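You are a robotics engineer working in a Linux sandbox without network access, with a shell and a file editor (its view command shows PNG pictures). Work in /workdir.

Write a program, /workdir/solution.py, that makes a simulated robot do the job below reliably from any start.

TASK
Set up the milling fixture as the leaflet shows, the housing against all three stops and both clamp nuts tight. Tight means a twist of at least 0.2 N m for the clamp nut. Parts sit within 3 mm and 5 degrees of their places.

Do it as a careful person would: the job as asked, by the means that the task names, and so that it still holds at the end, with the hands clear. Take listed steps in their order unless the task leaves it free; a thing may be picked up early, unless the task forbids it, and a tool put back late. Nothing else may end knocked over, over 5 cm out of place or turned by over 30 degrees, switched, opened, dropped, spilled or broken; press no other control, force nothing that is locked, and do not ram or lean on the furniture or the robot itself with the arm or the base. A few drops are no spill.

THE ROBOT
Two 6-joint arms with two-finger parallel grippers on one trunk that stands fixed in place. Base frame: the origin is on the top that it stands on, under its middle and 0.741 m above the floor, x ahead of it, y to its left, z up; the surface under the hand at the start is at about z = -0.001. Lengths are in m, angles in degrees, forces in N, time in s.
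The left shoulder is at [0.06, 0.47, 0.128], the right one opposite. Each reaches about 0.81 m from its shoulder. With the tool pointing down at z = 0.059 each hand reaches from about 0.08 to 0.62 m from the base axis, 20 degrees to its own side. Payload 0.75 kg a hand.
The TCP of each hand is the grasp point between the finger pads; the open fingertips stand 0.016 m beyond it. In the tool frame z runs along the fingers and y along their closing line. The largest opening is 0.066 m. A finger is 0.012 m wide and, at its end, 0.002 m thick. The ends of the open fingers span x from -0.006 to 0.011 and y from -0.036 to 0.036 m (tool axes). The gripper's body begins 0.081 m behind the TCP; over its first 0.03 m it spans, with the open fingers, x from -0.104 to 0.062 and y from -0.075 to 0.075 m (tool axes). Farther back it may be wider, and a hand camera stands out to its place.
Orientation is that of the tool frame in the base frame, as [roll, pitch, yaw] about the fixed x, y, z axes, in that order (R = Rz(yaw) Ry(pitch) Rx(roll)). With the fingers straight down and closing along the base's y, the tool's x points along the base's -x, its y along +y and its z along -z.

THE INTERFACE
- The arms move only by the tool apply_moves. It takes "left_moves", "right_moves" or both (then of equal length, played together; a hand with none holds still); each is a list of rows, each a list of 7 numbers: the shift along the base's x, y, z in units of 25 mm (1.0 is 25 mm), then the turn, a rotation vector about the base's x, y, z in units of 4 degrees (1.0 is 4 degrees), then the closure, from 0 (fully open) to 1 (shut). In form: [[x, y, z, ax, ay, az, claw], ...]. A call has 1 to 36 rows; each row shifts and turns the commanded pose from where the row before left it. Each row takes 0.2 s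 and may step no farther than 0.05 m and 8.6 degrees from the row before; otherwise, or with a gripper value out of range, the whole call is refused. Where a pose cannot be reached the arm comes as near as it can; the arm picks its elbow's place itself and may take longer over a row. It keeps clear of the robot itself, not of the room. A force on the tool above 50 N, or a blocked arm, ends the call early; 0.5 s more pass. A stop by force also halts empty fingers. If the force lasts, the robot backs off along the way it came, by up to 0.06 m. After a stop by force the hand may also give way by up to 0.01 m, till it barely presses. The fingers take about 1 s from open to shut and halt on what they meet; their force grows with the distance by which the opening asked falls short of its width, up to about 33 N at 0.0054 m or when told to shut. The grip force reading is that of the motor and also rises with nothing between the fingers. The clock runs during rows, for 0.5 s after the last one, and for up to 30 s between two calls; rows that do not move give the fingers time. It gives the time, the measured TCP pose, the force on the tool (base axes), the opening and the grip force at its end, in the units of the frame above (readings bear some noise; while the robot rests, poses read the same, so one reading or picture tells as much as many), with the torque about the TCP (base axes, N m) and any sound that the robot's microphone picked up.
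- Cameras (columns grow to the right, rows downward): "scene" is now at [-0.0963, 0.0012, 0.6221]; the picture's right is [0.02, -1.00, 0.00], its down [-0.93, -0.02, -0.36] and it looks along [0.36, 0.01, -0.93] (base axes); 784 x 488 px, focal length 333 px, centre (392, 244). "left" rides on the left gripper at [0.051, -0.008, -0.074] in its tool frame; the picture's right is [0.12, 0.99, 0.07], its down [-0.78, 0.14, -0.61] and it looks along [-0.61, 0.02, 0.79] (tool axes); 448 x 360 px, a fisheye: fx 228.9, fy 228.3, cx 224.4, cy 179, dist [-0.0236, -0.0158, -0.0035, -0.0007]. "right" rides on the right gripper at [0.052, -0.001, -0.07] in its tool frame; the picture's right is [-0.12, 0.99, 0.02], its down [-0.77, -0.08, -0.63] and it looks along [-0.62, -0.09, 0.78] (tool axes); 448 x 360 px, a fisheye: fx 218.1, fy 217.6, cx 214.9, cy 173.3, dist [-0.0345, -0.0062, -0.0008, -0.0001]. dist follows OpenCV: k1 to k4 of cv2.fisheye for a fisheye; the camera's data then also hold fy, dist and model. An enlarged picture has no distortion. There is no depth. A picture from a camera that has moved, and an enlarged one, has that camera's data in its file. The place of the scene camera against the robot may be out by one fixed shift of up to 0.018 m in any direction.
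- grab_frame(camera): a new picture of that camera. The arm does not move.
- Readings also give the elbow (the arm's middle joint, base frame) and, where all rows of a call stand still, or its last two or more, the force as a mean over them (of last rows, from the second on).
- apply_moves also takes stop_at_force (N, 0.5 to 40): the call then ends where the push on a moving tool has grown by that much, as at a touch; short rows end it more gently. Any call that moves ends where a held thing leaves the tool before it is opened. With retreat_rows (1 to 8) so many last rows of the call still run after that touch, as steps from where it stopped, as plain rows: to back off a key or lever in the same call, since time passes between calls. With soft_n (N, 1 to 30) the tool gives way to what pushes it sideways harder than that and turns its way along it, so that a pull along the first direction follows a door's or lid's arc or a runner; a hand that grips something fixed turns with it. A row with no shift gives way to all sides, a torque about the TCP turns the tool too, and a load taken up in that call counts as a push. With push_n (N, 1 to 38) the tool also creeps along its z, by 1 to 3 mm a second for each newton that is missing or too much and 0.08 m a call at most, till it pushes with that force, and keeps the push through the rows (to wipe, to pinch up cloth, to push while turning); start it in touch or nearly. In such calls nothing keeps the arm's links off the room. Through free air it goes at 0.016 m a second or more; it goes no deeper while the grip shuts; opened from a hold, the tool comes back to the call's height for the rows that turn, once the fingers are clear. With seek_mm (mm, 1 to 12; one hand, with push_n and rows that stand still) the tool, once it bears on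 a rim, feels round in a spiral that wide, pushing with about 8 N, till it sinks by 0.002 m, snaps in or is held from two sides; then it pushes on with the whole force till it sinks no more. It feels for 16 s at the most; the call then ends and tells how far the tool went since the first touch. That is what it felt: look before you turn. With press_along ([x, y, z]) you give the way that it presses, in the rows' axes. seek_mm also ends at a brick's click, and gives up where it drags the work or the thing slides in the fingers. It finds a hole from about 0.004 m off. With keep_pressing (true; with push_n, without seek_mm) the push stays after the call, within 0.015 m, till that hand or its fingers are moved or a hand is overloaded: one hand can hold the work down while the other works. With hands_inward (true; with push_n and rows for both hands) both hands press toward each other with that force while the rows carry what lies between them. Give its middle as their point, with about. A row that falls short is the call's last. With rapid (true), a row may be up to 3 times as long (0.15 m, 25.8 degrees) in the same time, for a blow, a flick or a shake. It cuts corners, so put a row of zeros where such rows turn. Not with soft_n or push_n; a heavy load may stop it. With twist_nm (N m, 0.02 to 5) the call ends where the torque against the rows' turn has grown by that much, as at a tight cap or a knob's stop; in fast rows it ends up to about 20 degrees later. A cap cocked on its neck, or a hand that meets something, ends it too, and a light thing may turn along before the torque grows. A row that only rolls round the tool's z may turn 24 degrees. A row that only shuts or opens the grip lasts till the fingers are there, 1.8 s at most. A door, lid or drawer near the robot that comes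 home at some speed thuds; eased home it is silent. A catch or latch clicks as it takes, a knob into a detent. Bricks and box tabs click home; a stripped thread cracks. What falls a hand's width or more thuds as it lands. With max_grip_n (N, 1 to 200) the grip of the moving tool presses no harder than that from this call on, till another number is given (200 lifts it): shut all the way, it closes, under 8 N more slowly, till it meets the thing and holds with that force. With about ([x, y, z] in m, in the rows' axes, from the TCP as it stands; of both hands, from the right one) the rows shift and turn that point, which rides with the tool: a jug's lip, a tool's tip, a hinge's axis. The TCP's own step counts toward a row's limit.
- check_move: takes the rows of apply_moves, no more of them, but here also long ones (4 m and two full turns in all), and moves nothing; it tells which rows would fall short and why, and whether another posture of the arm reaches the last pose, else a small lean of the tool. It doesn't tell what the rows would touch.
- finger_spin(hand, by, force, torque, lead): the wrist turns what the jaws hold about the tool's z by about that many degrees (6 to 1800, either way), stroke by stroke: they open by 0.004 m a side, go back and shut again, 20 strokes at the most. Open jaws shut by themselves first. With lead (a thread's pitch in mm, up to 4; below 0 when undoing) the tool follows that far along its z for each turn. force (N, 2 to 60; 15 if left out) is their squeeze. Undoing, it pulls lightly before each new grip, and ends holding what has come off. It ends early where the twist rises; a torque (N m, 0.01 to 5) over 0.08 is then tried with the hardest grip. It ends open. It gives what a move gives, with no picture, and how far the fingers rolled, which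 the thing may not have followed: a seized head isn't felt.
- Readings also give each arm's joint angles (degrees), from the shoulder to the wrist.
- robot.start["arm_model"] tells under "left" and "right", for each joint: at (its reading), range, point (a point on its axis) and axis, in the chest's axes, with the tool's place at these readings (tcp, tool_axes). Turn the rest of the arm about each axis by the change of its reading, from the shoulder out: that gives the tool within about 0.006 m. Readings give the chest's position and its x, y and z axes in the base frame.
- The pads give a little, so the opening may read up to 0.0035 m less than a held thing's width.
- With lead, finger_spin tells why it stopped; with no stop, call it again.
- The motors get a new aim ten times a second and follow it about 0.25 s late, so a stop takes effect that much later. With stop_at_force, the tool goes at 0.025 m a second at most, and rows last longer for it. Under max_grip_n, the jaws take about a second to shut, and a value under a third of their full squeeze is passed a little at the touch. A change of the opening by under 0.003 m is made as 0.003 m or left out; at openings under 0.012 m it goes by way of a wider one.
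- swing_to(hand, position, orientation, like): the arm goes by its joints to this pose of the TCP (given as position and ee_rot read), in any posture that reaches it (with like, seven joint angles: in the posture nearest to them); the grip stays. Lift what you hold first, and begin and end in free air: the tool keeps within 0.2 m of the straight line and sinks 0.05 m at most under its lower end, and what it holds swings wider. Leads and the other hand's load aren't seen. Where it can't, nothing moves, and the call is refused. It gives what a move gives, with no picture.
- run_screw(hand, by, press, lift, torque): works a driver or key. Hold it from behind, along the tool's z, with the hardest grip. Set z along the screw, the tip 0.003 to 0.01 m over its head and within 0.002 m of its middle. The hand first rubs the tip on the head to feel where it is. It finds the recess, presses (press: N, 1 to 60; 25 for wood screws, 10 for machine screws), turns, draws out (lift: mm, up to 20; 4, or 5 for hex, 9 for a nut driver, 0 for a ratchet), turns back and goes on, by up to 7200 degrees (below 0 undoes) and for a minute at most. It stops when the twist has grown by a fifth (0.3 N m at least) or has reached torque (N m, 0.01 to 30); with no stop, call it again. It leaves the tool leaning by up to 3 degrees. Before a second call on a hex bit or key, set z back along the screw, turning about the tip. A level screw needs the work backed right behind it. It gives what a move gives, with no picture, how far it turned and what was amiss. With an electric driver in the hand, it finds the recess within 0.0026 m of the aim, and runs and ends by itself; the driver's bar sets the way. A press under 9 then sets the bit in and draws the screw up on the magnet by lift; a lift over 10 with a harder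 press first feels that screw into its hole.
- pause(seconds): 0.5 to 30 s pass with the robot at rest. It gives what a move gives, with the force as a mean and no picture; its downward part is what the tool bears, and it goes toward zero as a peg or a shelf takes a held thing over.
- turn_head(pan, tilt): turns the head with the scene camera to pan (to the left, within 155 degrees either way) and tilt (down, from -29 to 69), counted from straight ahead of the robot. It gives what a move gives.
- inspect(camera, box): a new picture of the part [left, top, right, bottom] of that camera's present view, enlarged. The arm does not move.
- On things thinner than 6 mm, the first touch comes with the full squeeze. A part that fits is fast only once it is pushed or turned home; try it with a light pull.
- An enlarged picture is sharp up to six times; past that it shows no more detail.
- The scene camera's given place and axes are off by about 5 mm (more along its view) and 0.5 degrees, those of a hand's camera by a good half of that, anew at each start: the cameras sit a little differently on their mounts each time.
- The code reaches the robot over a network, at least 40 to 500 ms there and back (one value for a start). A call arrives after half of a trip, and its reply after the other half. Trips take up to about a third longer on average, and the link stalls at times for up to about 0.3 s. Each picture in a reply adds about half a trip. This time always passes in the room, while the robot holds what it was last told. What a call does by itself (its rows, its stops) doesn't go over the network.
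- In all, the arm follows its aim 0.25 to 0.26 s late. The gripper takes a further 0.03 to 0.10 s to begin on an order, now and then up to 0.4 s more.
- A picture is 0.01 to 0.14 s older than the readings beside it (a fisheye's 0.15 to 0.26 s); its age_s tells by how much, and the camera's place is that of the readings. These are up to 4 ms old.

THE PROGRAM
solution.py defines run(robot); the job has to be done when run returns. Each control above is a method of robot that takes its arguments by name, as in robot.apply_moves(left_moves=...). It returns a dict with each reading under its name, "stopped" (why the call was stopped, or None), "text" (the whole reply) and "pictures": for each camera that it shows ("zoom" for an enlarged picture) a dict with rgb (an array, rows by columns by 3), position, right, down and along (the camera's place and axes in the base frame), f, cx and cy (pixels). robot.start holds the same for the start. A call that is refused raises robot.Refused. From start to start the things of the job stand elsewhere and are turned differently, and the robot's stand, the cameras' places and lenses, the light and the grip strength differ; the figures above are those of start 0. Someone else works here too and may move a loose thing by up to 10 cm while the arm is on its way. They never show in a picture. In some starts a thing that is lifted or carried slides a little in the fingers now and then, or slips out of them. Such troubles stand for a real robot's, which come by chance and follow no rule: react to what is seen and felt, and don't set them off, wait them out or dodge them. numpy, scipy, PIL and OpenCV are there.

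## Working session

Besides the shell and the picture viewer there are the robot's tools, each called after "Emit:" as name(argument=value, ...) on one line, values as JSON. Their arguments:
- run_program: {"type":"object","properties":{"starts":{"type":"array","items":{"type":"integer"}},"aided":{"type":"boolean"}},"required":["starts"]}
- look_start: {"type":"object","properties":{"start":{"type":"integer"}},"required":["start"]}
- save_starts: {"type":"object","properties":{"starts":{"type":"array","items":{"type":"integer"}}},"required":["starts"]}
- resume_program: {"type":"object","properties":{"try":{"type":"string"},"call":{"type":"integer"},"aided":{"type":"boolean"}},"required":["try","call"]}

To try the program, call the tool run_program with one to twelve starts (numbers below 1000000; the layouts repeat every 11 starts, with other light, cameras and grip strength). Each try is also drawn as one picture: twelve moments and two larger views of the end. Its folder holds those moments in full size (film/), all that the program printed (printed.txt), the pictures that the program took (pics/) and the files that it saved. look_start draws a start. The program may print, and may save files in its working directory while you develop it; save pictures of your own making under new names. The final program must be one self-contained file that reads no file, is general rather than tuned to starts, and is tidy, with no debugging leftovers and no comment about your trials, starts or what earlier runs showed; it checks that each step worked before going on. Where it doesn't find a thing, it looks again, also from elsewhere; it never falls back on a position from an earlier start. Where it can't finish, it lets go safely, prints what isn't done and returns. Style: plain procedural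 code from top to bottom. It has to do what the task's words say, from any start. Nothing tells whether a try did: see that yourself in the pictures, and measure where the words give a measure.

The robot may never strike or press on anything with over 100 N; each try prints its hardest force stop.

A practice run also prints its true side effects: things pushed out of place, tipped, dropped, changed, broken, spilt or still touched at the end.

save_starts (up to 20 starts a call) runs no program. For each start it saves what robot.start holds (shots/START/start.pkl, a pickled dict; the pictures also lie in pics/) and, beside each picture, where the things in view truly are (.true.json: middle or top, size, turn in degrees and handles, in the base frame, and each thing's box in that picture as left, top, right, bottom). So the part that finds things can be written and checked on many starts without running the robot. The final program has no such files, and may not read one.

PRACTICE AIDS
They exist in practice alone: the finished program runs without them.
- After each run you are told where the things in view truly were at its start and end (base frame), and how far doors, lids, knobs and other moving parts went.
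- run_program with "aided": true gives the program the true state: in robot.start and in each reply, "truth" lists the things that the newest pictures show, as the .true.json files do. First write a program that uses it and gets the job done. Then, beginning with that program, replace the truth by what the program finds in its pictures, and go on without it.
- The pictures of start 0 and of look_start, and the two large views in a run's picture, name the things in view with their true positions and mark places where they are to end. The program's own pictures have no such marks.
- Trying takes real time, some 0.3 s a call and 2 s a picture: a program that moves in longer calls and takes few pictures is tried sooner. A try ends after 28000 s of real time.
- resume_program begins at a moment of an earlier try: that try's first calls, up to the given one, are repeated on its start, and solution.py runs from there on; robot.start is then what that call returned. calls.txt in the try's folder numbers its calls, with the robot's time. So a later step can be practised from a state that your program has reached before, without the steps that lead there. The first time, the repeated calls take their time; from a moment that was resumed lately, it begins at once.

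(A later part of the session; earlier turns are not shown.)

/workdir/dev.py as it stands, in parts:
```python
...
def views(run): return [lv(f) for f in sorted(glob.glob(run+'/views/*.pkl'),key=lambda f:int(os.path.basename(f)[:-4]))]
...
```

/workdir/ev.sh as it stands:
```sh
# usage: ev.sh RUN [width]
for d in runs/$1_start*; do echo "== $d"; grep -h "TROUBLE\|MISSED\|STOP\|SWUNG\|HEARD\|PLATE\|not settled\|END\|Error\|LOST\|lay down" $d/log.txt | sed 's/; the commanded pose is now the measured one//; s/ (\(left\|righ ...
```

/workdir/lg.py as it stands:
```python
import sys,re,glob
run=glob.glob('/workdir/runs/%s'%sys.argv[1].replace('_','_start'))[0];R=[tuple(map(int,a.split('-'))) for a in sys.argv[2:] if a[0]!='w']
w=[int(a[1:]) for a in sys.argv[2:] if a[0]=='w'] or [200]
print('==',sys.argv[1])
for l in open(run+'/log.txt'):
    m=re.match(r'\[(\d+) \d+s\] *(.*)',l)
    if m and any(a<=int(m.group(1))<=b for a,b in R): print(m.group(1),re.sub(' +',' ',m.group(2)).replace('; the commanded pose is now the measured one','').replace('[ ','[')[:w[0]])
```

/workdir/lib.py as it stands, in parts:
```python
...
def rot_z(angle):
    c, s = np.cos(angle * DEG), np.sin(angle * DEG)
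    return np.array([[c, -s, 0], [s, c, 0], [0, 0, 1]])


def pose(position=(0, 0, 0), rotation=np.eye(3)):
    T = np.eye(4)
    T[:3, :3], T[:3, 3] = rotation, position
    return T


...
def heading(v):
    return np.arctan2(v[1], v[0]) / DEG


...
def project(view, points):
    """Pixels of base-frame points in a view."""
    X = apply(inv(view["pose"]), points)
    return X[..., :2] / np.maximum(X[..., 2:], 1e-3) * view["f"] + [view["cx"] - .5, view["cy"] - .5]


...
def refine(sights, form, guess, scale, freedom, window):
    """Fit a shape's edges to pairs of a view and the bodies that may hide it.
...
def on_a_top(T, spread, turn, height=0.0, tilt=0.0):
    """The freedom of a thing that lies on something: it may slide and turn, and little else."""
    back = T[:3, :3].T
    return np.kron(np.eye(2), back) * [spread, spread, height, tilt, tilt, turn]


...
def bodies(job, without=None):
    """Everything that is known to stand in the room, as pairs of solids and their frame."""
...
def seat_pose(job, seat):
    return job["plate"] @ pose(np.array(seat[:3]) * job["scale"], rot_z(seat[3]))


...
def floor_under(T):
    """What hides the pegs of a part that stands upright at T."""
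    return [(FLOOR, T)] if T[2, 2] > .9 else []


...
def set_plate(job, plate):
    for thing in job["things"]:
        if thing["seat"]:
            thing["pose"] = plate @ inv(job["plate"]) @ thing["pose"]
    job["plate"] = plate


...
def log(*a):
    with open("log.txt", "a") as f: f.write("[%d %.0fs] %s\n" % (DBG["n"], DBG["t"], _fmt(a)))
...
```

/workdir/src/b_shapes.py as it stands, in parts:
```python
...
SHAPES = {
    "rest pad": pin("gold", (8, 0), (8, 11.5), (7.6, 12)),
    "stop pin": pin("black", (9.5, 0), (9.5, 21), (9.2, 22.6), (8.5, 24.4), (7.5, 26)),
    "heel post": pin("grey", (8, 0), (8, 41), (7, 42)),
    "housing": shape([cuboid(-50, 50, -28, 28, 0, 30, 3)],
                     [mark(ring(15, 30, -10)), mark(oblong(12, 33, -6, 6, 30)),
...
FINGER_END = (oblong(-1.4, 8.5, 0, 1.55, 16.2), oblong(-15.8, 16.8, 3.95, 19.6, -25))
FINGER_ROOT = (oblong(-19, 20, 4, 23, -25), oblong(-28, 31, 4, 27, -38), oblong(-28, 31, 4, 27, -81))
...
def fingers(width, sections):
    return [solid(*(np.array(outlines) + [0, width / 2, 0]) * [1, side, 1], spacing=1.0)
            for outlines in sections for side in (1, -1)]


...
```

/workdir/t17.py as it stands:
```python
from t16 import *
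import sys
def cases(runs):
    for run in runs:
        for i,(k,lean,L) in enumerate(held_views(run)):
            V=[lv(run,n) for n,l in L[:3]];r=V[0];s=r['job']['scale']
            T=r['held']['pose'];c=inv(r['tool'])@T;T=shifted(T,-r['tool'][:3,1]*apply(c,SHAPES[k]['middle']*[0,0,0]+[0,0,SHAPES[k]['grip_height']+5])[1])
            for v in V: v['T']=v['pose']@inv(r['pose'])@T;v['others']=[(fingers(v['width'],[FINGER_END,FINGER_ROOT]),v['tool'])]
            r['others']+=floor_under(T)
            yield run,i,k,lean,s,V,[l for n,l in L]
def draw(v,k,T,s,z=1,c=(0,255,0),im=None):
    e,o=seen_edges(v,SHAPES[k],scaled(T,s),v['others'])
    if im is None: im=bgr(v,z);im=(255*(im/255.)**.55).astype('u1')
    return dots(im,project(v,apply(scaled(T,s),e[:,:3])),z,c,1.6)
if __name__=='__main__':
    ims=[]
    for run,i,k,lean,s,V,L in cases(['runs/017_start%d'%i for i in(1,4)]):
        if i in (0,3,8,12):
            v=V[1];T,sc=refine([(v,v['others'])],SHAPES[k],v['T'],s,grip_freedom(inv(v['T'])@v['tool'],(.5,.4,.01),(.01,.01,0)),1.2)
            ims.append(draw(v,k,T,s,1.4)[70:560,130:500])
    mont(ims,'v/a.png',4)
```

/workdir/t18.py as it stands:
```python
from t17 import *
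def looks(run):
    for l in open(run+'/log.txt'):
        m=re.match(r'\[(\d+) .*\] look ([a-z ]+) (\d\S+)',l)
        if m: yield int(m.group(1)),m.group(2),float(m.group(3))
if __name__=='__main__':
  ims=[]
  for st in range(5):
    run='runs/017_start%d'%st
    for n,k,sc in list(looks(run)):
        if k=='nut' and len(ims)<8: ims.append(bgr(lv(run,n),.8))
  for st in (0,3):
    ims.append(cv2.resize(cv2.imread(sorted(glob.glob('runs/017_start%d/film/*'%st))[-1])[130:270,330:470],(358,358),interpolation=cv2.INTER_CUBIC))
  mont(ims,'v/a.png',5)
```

```bash
cd /workdir && python3 lg.py 021_5 286-345 w150 | grep -v "still there\|\. held"; python3 lg.py 021_7 568-583 w170; python3 lg.py 021_9 108-179 w150 | grep -v "still there\|\. held"; python3 lg.py 021_13 190-210 w170;  python3 lg.py 021_8 412-430 w170
```

```text
== 021_5
286 . let go [0.11 -0.46 -0. ]
289 plate 0.66 [0.04 0.09 0.09] 0.06 z -0.08
290 look stop pin 0.61 [-0.01 0.02 0.01] 0.00 TRUE[1.8 1.6 -0.2] tilt 0/0.0
290 placed stop pin [0.46 -0.38 0.01] 0
290 checkpoint 290
294 plan housing [169.56 -277.03 -4.12] -> [-0.5 0.5 12. 0. ] right cost 0.03 lean 0.00 [60. 2. 133. 3. 44. -37.] [71. 38. 74. 3. 66. -10.]
297 look housing 0.09 [-1.76 10.33 -0. ] -0.07 TRUE[-67.8 46.7 -0.8] tilt 0/0.0
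297 TROUBLE housing not held 65.50
297 checkpoint 297
300 plate from the head 0.76 [0.11 -0.17 0. ]
306 . survey housing 0.51 [96.06 -221.48 -4.12] -80.69 1
308 plan housing [96.06 -221.48 -4.12] -> [-0.5 0.5 12. 0. ] right cost 0.03 lean 0.00 [81. 7. 127. 3. 44. -16.] [71. 38. 74. 3. 66. -10.]
311 look housing 0.65 [0.48 0.61 -0.15] -0.26 TRUE[3.5 0.9 -0.7] tilt 0/0.0
313 look housing 0.68 [0.03 0.08 0.12] 0.04 TRUE[3.4 0.8 -0.8] tilt 0/0.0
313 . settled 0 [1.05 0.08] -1.31 tilt [0.14 0.1 0.54]
315 . settled 1 [-0.13 -0.23] 0.88 tilt [-0.15 -0.33 -0.04]
316 gripped -0.16 [0.22 0.04 1.69 0.04 0.43 0.13] [0.1 0.7 2.1]
317 held 0.66 [0.08 -0.06 0.06 0.05 0.2 -0.04] TRUE[3.2 0.6 -1.3] tilt 0/0.2
322 held 0.65 [0.08 0.04 0.02 0.02 -0.31 -0.05] TRUE[2.1 1.8 -0.6] tilt 1/0.6
323 plate 0.77 [0.13 -0.23 0.3 ] 0.09 z 0.22
325 held 0.65 [0.03 -0.04 0.09 0. -0.08 0.06] TRUE[2.1 2.3 -1. ] tilt 0/0.3
326 plate 0.75 [-0.07 0.13 -0.17] -0.00 z 0.05
328 . settled 2 [0.24 0.28] 0.47 tilt [-0.09 -0.77 -0.44]
330 . settled 1 [0.27 -0.87] -0.21 tilt [0.16 0.12 -0.12]
331 . feel [0.08 -0.04 0.08] 2.37 [-1.1 -1.3 4.1]
332 . feel [0.33 0.92 -0.28] 4.97 [-2.3 -6. 3.9]
333 . feel [0.62 2.12 -0.22] 8.03 [-1.4 0.8 13.6]
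334 . press [-1.57 1.23 11.8 -0.29 0.2 0.17] [-1.5 -3.3 5.3]
335 . press [-2.23 1.79 11.93 -0.29 -0.51 0.2 ] [-6.8 -13. 3.6]
336 . press [-2.25 1.9 11.87 -0.3 -0.71 0.19] [-6.6 -13.2 4.1]
338 . let go [2.21 1.25 3.56]
341 plate 0.78 [0.08 0.09 0.15] -0.02 z 0.19
342 look housing 0.73 [-1.49 -0.91 -0.02] 0.19 TRUE[2.2 2.3 -0.9] tilt 0/0.0
342 placed housing [-0.66 0.04 -0.02] 0.38
342 checkpoint 342
== 021_7
576 plan nut [116.06 99. -4.85] -> [82 0 54 0] right cost 8.42 lean 0.00 [84. 64. 35. 1. 81. -94.] [66. 12. 106. 1. 62. -52.]
576 . travel (200, 200) 0.68 12.66
579 look nut 0.63 [-0.41 -0.04 0.06] 0.00 TRUE[0.3 0. -0.4] tilt 0/0.0
581 look nut 0.03 [1.92 -2.99 -0. ] 0.00 TRUE[82.4 9. -0.4] tilt 0/0.0
581 TROUBLE nut not held 40.70
581 checkpoint 581
581 . travel (200, 200) 0.06 9.94
== 021_9
108 plan rest pad [64.31 306.1 12.66] -> [-38. -18. 0. 0.] left cost 8.90 lean 0.00 [-88. -11. 142. -1. 49. 5.] [-82. 38. 79. -1. 63. 47.]
111 look rest pad 0.72 [0.58 -0.51 0.07] 0.00 TRUE[1.1 -0.6 0.7] tilt 0/0.0
113 look rest pad 0.81 [0.1 0.33 0.1 ] 0.00 TRUE[1. -0.9 0.6] tilt 0/0.0
115 . settled 2 [-0.61 -0.37] 1.19 tilt [0.02 -0.64 -0.08]
119 . settled 3 [-0.53 0.38] -0.25 tilt [0. -0.44 -0.1 ]
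120 gripped -1.60 [-0.79 -0.35 -0.42 -0. 0.44 0.1 ] [1.6 1.2 0.2]
121 held 0.73 [-0.37 -0.16 -0.01 -0. -0.02 0. ] TRUE[1.3 -0.6 0.4] tilt 0/0.1
124 STOP left stopped in row 4 (left hand): the held thing left the tool [-0.4 2.4 -0.6]
124 TROUBLE rest pad held 0.00
124 checkpoint 124
126 plate from the head 0.81 [-0.41 0.11 0. ]
134 plan rest pad [306.61 -133.78 12.66] -> [-38. -18. 0. 0.] right cost 9.16 lean 0.00 [54. 33. 89. -2. 60. -34.] [83. 46. 65. -2. 70. 31.]
137 look rest pad 0.73 [0.69 0.32 0.14] 0.00 TRUE[-1.3 -2.5 0.7] tilt 0/0.0
139 look rest pad 0.80 [0.02 -0.23 0.15] 0.00 TRUE[-1.3 -2.3 0.5] tilt 0/0.0
139 . settled 0 [0.19 -1.05] 1.80 tilt [-0.06 -0.3 -0.24]
142 . settled 2 [-0.39 0.27] 0.73 tilt [0.52 -0.09 -0.05]
143 gripped -1.60 [0.11 -0.33 0.82 -0.52 -0.01 0.06] [0.8 0.5 -0.3]
144 held 0.68 [-0.34 -0.14 -0.01 -0.01 -0.02 -0. ] TRUE[-1.7 -2.6 0.6] tilt 0/0.5
149 held 0.64 [-0. -0.01 -0.05 -0.01 0.02 0. ] TRUE[-1. -1.6 0.1] tilt 0/0.3
150 plate 0.65 [0.12 0. -0.05] -0.01 z 0.39
152 held 0.66 [0. -0.01 0.31 -0.01 0.02 -0. ] TRUE[-0.9 -1.6 1.2] tilt 1/0.7
153 plate 0.67 [0.26 -0.1 0.36] -0.01 z 0.75
160 . settled 7 [0.55 0.26] -0.54 tilt [-0.33 -0.12 -0.2 ]
161 . feel [0.66 -0.5 9.84] -0.23 [-0.8 -1.7 3.8]
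162 . feel [-0.19 0.12 7.44] 0.36 [-0.7 -2.2 1.1]
163 . home [-0.22 -0.02 -1.26] [1.1 0.6 3.6]
165 . let go [1.64 -0.81 -0.52]
168 plate 0.52 [-0.23 -0.23 -0.17] -0.22 z 0.58
169 look rest pad 0.69 [-0.52 -0.3 -0.06] 0.00 TRUE[0.1 -1. 0.4] tilt 0/0.0
169 placed rest pad [0.21 -0.78 -0.06] 0
169 checkpoint 169
172 plate from the head 0.80 [-0.21 0.33 0. ]
179 END real 180.09 [None, None]
== 021_13
193 . settled 3 [0.23 -0.31] 0.71 tilt [0.05 -0.21 0.03]
194 gripped -1.47 [0.32 0. 0.23 -0.15 0.12 -0.03] [-0.7 0. -0.5]
195 held 0.67 [0.12 -0.16 0. -0.02 -0.05 0. ] TRUE[3.4 -1.6 -0.4] tilt 0/0.2
200 . held 0.59 [0.01 -0. 0.08 0. -0.07 -0. ] swung 0.73 [1.6 -0.12 -1.92 0.01 -3.02 -0. ] SWUNG
200 held 0.73 [1.6 -0.12 -1.92 0.01 -3.02 -0. ] TRUE[2.6 -1.9 -2.4] tilt 0/3.0
201 plate 0.69 [-0.02 0.19 -0.46] -0.12 z -0.22
203 . held 0.71 [0.01 0.01 -0.07 0. 0.01 0. ] swung 0.70 [0.09 0.01 -0.18 0. 0.03 0. ] 
203 held 0.71 [0.01 0.01 -0.07 0. 0.01 0. ] TRUE[2.4 -2.3 -3.7] tilt 3/0.1
204 plate 0.70 [-0.08 0.14 0.7 ] 0.13 z 0.48
205 . settled 1 [-0.32 -0.01] -1.17 tilt [0.39 -0.44 0.56]
206 . feel [0.66 -0.43 10.22] -0.72 [0.4 0. 1.3]
207 . feel [0.49 -0.35 8.17] 0.23 [0.6 3. 1.3]
208 . home [0.44 -0.63 3.48] [-0.1 3.1 10.6]
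209 . home [0.37 -0.72 3.06] [-0.9 2.7 11.8]
210 . home [0.03 -0.84 1.94] [-1.4 5.7 15.4]
== 021_8
412 held 0.59 [-0.32 -0.11 -0.01 -0.09 -0.01 0.32] TRUE[6.8 1.8 -1.1] tilt 0/0.2
417 . held 0.53 [0.02 0. 0.07 -0.02 0.03 0.01] swung 0.62 [0.9 0.08 -1.3 0.06 -0.13 -0.1 ] 
417 held 0.53 [0.02 0. 0.07 -0.02 0.03 0.01] TRUE[-0.1 0.3 -0.5] tilt 0/0.1
418 plate 0.63 [0.27 -0.45 -0.01] -0.09 z 0.11
420 . held 0.54 [0. -0.01 0.01 -0.02 0.03 -0. ] swung 0.68 [1.01 0.01 -1.6 0.06 -0.08 -0.14] SWUNG
420 held 0.68 [1.01 0.01 -1.6 0.06 -0.08 -0.14] TRUE[1.2 0.4 -1.9] tilt 0/0.3
421 plate 0.57 [0.05 0.58 0.1 ] 0.10 z 0.21
422 . settled 1 [-0.07 -0.11] 0.73 tilt [-0.85 0.14 0.07]
423 . feel [0.17 -1.02 6.85] -3.74 [-1.3 0.6 -0.6]
424 . home [0.27 -0.65 0.83] [-1.2 -2.2 12.6]
425 . home [0.3 -0.67 0.71] [-2.5 -3.7 14.7]
427 . let go [0.7 -1.39 -1.89]
430 plate 0.56 [0.11 -0.27 -0. ] -0.00 z 0.21
```

```bash
cd /workdir
cat > t25.py <<'E'
from t18 import *
import collections
S=collections.defaultdict(lambda:[[],[]])
for run in glob.glob('runs/021_*'):
    for m in re.finditer(r'survey ([a-z ]+) (\d\S+) .* (\d)\n',open(run+'/log.txt').read()): S[m.group(1)][m.group(3)=='0'].append(float(m.group(2)))
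for k,(a,b) in S.items(): print(k,'true',sorted(a)[:4],np.median(a),'false',sorted(b)[-4:])
for run in sorted(glob.glob('runs/021_*')):
    o=''
    for n,k,sc in looks(run):
        if k=='strap':
            v=lv(run,n);s=v['job']['scale'];T=min((t['pose'] for t in v['job']['things'] if t['kind']==k),key=lambda T:norm(project(v,T[:3,3])-224))
            ot=[(fingers(v['width'],[FINGER_END,FINGER_ROOT]),v['tool'])]+floor_under(T)
            o+=' %.2f/%.2f'%tuple(refine([(v,ot)],SHAPES[k],U,s,on_a_top(U,2,3,.4),2.5)[1] for U in (T,T@pose(rotation=rot_z(180))))
    print(run,o)
    v=views(run)[-1] if 0 else lv(sorted(glob.glob(run+'/views/*.pkl'))[-1]);J=dict(v['job'],arms=[{'held':None,'shoulder':np.array([60,470,0])}]);s=J['scale']
    J['things']=[t for t in J['things'] if t['seat']]
    if len(J['things'])<10: continue
    P,sc=refine([(v,bodies(J)[:len(J['things'])])],SHAPES['plate'],J['plate'],s,on_a_top(J['plate'],3,1),3);set_plate(J,P);o='   plate %.2f'%sc
    for t in J['things']:
        f=SHAPES[t['kind']];U=seat_pose(J,t['seat']);T,sc=refine([(v,bodies(J,t)+floor_under(U))],f,U,s,on_a_top(U,2,0 if f['round'] else 3),2.5);d=inv(U)@T
        if t['kind']!='rest pad': o+=' |%s %.2f %.1f %.1f'%(t['kind'][:3],sc,*d[:2,3])+('' if f['round'] else ' %.1f°'%heading(d[:,0]))
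    print(o)
E
python3 t25.py; grep -h "placed housing" runs/021_*/log.txt
```

```text
strap true [0.49, 0.55, 0.59, 0.63] 0.69 false [0.38, 0.38, 0.39, 0.39]
nut true [0.05, 0.08, 0.08, 0.08] 0.22 false [0.15, 0.17, 0.18, 0.25]
rest pad true [0.38, 0.5, 0.5, 0.5] 0.56 false [0.2, 0.21, 0.22, 0.27]
stop pin true [0.56, 0.63, 0.65, 0.66] 0.68 false [0.29, 0.3, 0.31, 0.36]
heel post true [0.39, 0.46, 0.51, 0.51] 0.5700000000000001 false [0.31, 0.32, 0.34, 0.39]
housing true [0.51, 0.51, 0.55, 0.58] 0.59 false []
setting block true [0.48, 0.5, 0.5, 0.5] 0.52 false [0.33, 0.36, 0.36, 0.37]
runs/021_start10  0.65/0.51 0.70/0.46 0.67/0.46 0.71/0.54 0.69/0.52 0.55/0.43
   plate 0.61 |sto 0.71 -0.2 -0.0 |sto 0.69 0.1 0.1 |sto 0.67 -0.2 0.4 |str 0.57 0.2 -0.7 -0.1° |str 0.42 0.3 -0.0 0.1° |hee 0.63 0.6 0.0 |hou 0.69 0.3 0.1 0.0° |hee 0.60 0.2 -0.1 |set 0.56 -0.1 0.2 0.2°
runs/021_start12  0.56/0.41 0.76/0.54 0.67/0.49 0.58/0.44 0.70/0.52 0.69/0.55
   plate 0.68 |sto 0.84 0.4 0.2 |sto 0.75 0.3 0.1 |sto 0.76 -0.3 0.4 |str 0.52 -0.6 0.6 1.1° |nut 0.58 -0.1 0.2 |str 0.53 0.6 0.1 -0.7° |nut 0.66 0.2 0.3 |set 0.60 -0.1 0.4 0.3° |hee 0.55 0.2 -0.1 |hou 0.67 0.1 -0.3 0.4° |hee 0.64 0.4 0.0
runs/021_start13  0.81/0.55 0.81/0.59 0.70/0.56 0.80/0.58 0.79/0.54 0.70/0.55
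   plate 0.66 |sto 0.73 -0.2 0.6 |sto 0.74 -0.3 0.0 |str 0.53 0.3 -0.5 0.7° |sto 0.72 0.3 0.1 |hou 0.71 0.4 -0.9 0.6° |str 0.39 0.2 0.3 1.4° |hee 0.41 0.0 0.2 |hee 0.52 0.3 0.2 |set 0.56 -0.3 0.1 -0.9°
runs/021_start5  0.69/0.46 0.71/0.45 0.60/0.54 0.67/0.48 0.73/0.50 0.74/0.56
   plate 0.57 |str 0.44 0.2 -0.3 0.4° |sto 0.75 0.2 0.0 |nut 0.62 0.1 0.5 |sto 0.76 0.1 -0.1 |str 0.42 0.3 0.3 3.2° |sto 0.75 0.1 0.2 |hee 0.55 0.4 0.4 |hee 0.45 0.1 -0.4 |set 0.54 -0.6 0.2 -0.3° |hou 0.71 0.2 -0.1 0.4°
runs/021_start6  0.79/0.56 0.78/0.58 0.67/0.52 0.83/0.62 0.84/0.61 0.64/0.41
   plate 0.64 |sto 0.67 -0.1 0.8 |sto 0.78 0.1 0.3 |sto 0.77 -0.1 0.3 |nut 0.57 -0.1 0.3 |nut 0.59 0.3 0.5 |hou 0.65 0.3 0.1 0.1° |str 0.40 0.5 -0.7 1.3° |str 0.42 0.3 -0.0 0.8° |set 0.52 -0.9 0.2 -0.1° |hee 0.56 0.4 0.4 |hee 0.54 -0.1 0.0
runs/021_start7  0.69/0.47 0.76/0.53 0.63/0.47 0.61/0.55 0.65/0.54 0.61/0.46
   plate 0.70 |sto 0.79 -0.0 -0.0 |nut 0.59 0.0 0.2 |sto 0.63 0.1 0.5 |sto 0.76 -0.1 0.1 |str 0.42 -0.1 -0.3 0.6° |str 0.42 -0.4 -0.2 0.8° |hou 0.68 0.6 -0.2 0.7° |hee 0.56 0.4 0.2 |hee 0.59 0.3 0.2 |set 0.55 -0.5 0.3 0.5° |nut 0.67 0.2 0.3
runs/021_start8  0.70/0.50 0.70/0.47 0.59/0.47 0.73/0.53 0.70/0.50 0.66/0.45
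   plate 0.67 |nut 0.59 -0.0 0.1 |str 0.48 0.3 0.3 0.1° |nut 0.58 -0.1 0.0 |str 0.49 0.3 0.3 0.5° |sto 0.80 -0.2 0.2 |sto 0.71 -0.4 0.2 |sto 0.75 -0.4 0.1 |hou 0.63 -0.1 0.2 -0.4° |hee 0.59 0.1 0.2 |hee 0.52 -0.3 0.3 |set 0.58 -0.3 -0.1 -0.1°
runs/021_start9 
[342 532s] placed housing [-0.34  0.33 -0.18] -0.15
[333 388s] placed housing [-1.24  0.3   0.21] 0.63
[328 384s] placed housing [-0.2  -0.28 -0.1 ] 0.21
[342 422s] placed housing [-0.66  0.04 -0.02] 0.38
[320 495s] placed housing [-0.41  0.53  0.02] -0.31
[366 397s] placed housing [-0.42  0.33  0.05] 0.12
[320 360s] placed housing [-0.98  0.52  0.02] -0.08
```

```bash
cd /workdir && wc -l src/*.py
```

```text
   72 src/a_base.py
  139 src/b_shapes.py
  212 src/c_arm.py
  146 src/d_cam.py
   47 src/dbg.py
  143 src/e_match.py
   52 src/f_world.py
   76 src/g_calib.py
  134 src/h_survey.py
  149 src/i_plan.py
   91 src/j_look.py
  136 src/k_handle.py
   62 src/l_nut.py
  131 src/z_main.py
 1590 total
```

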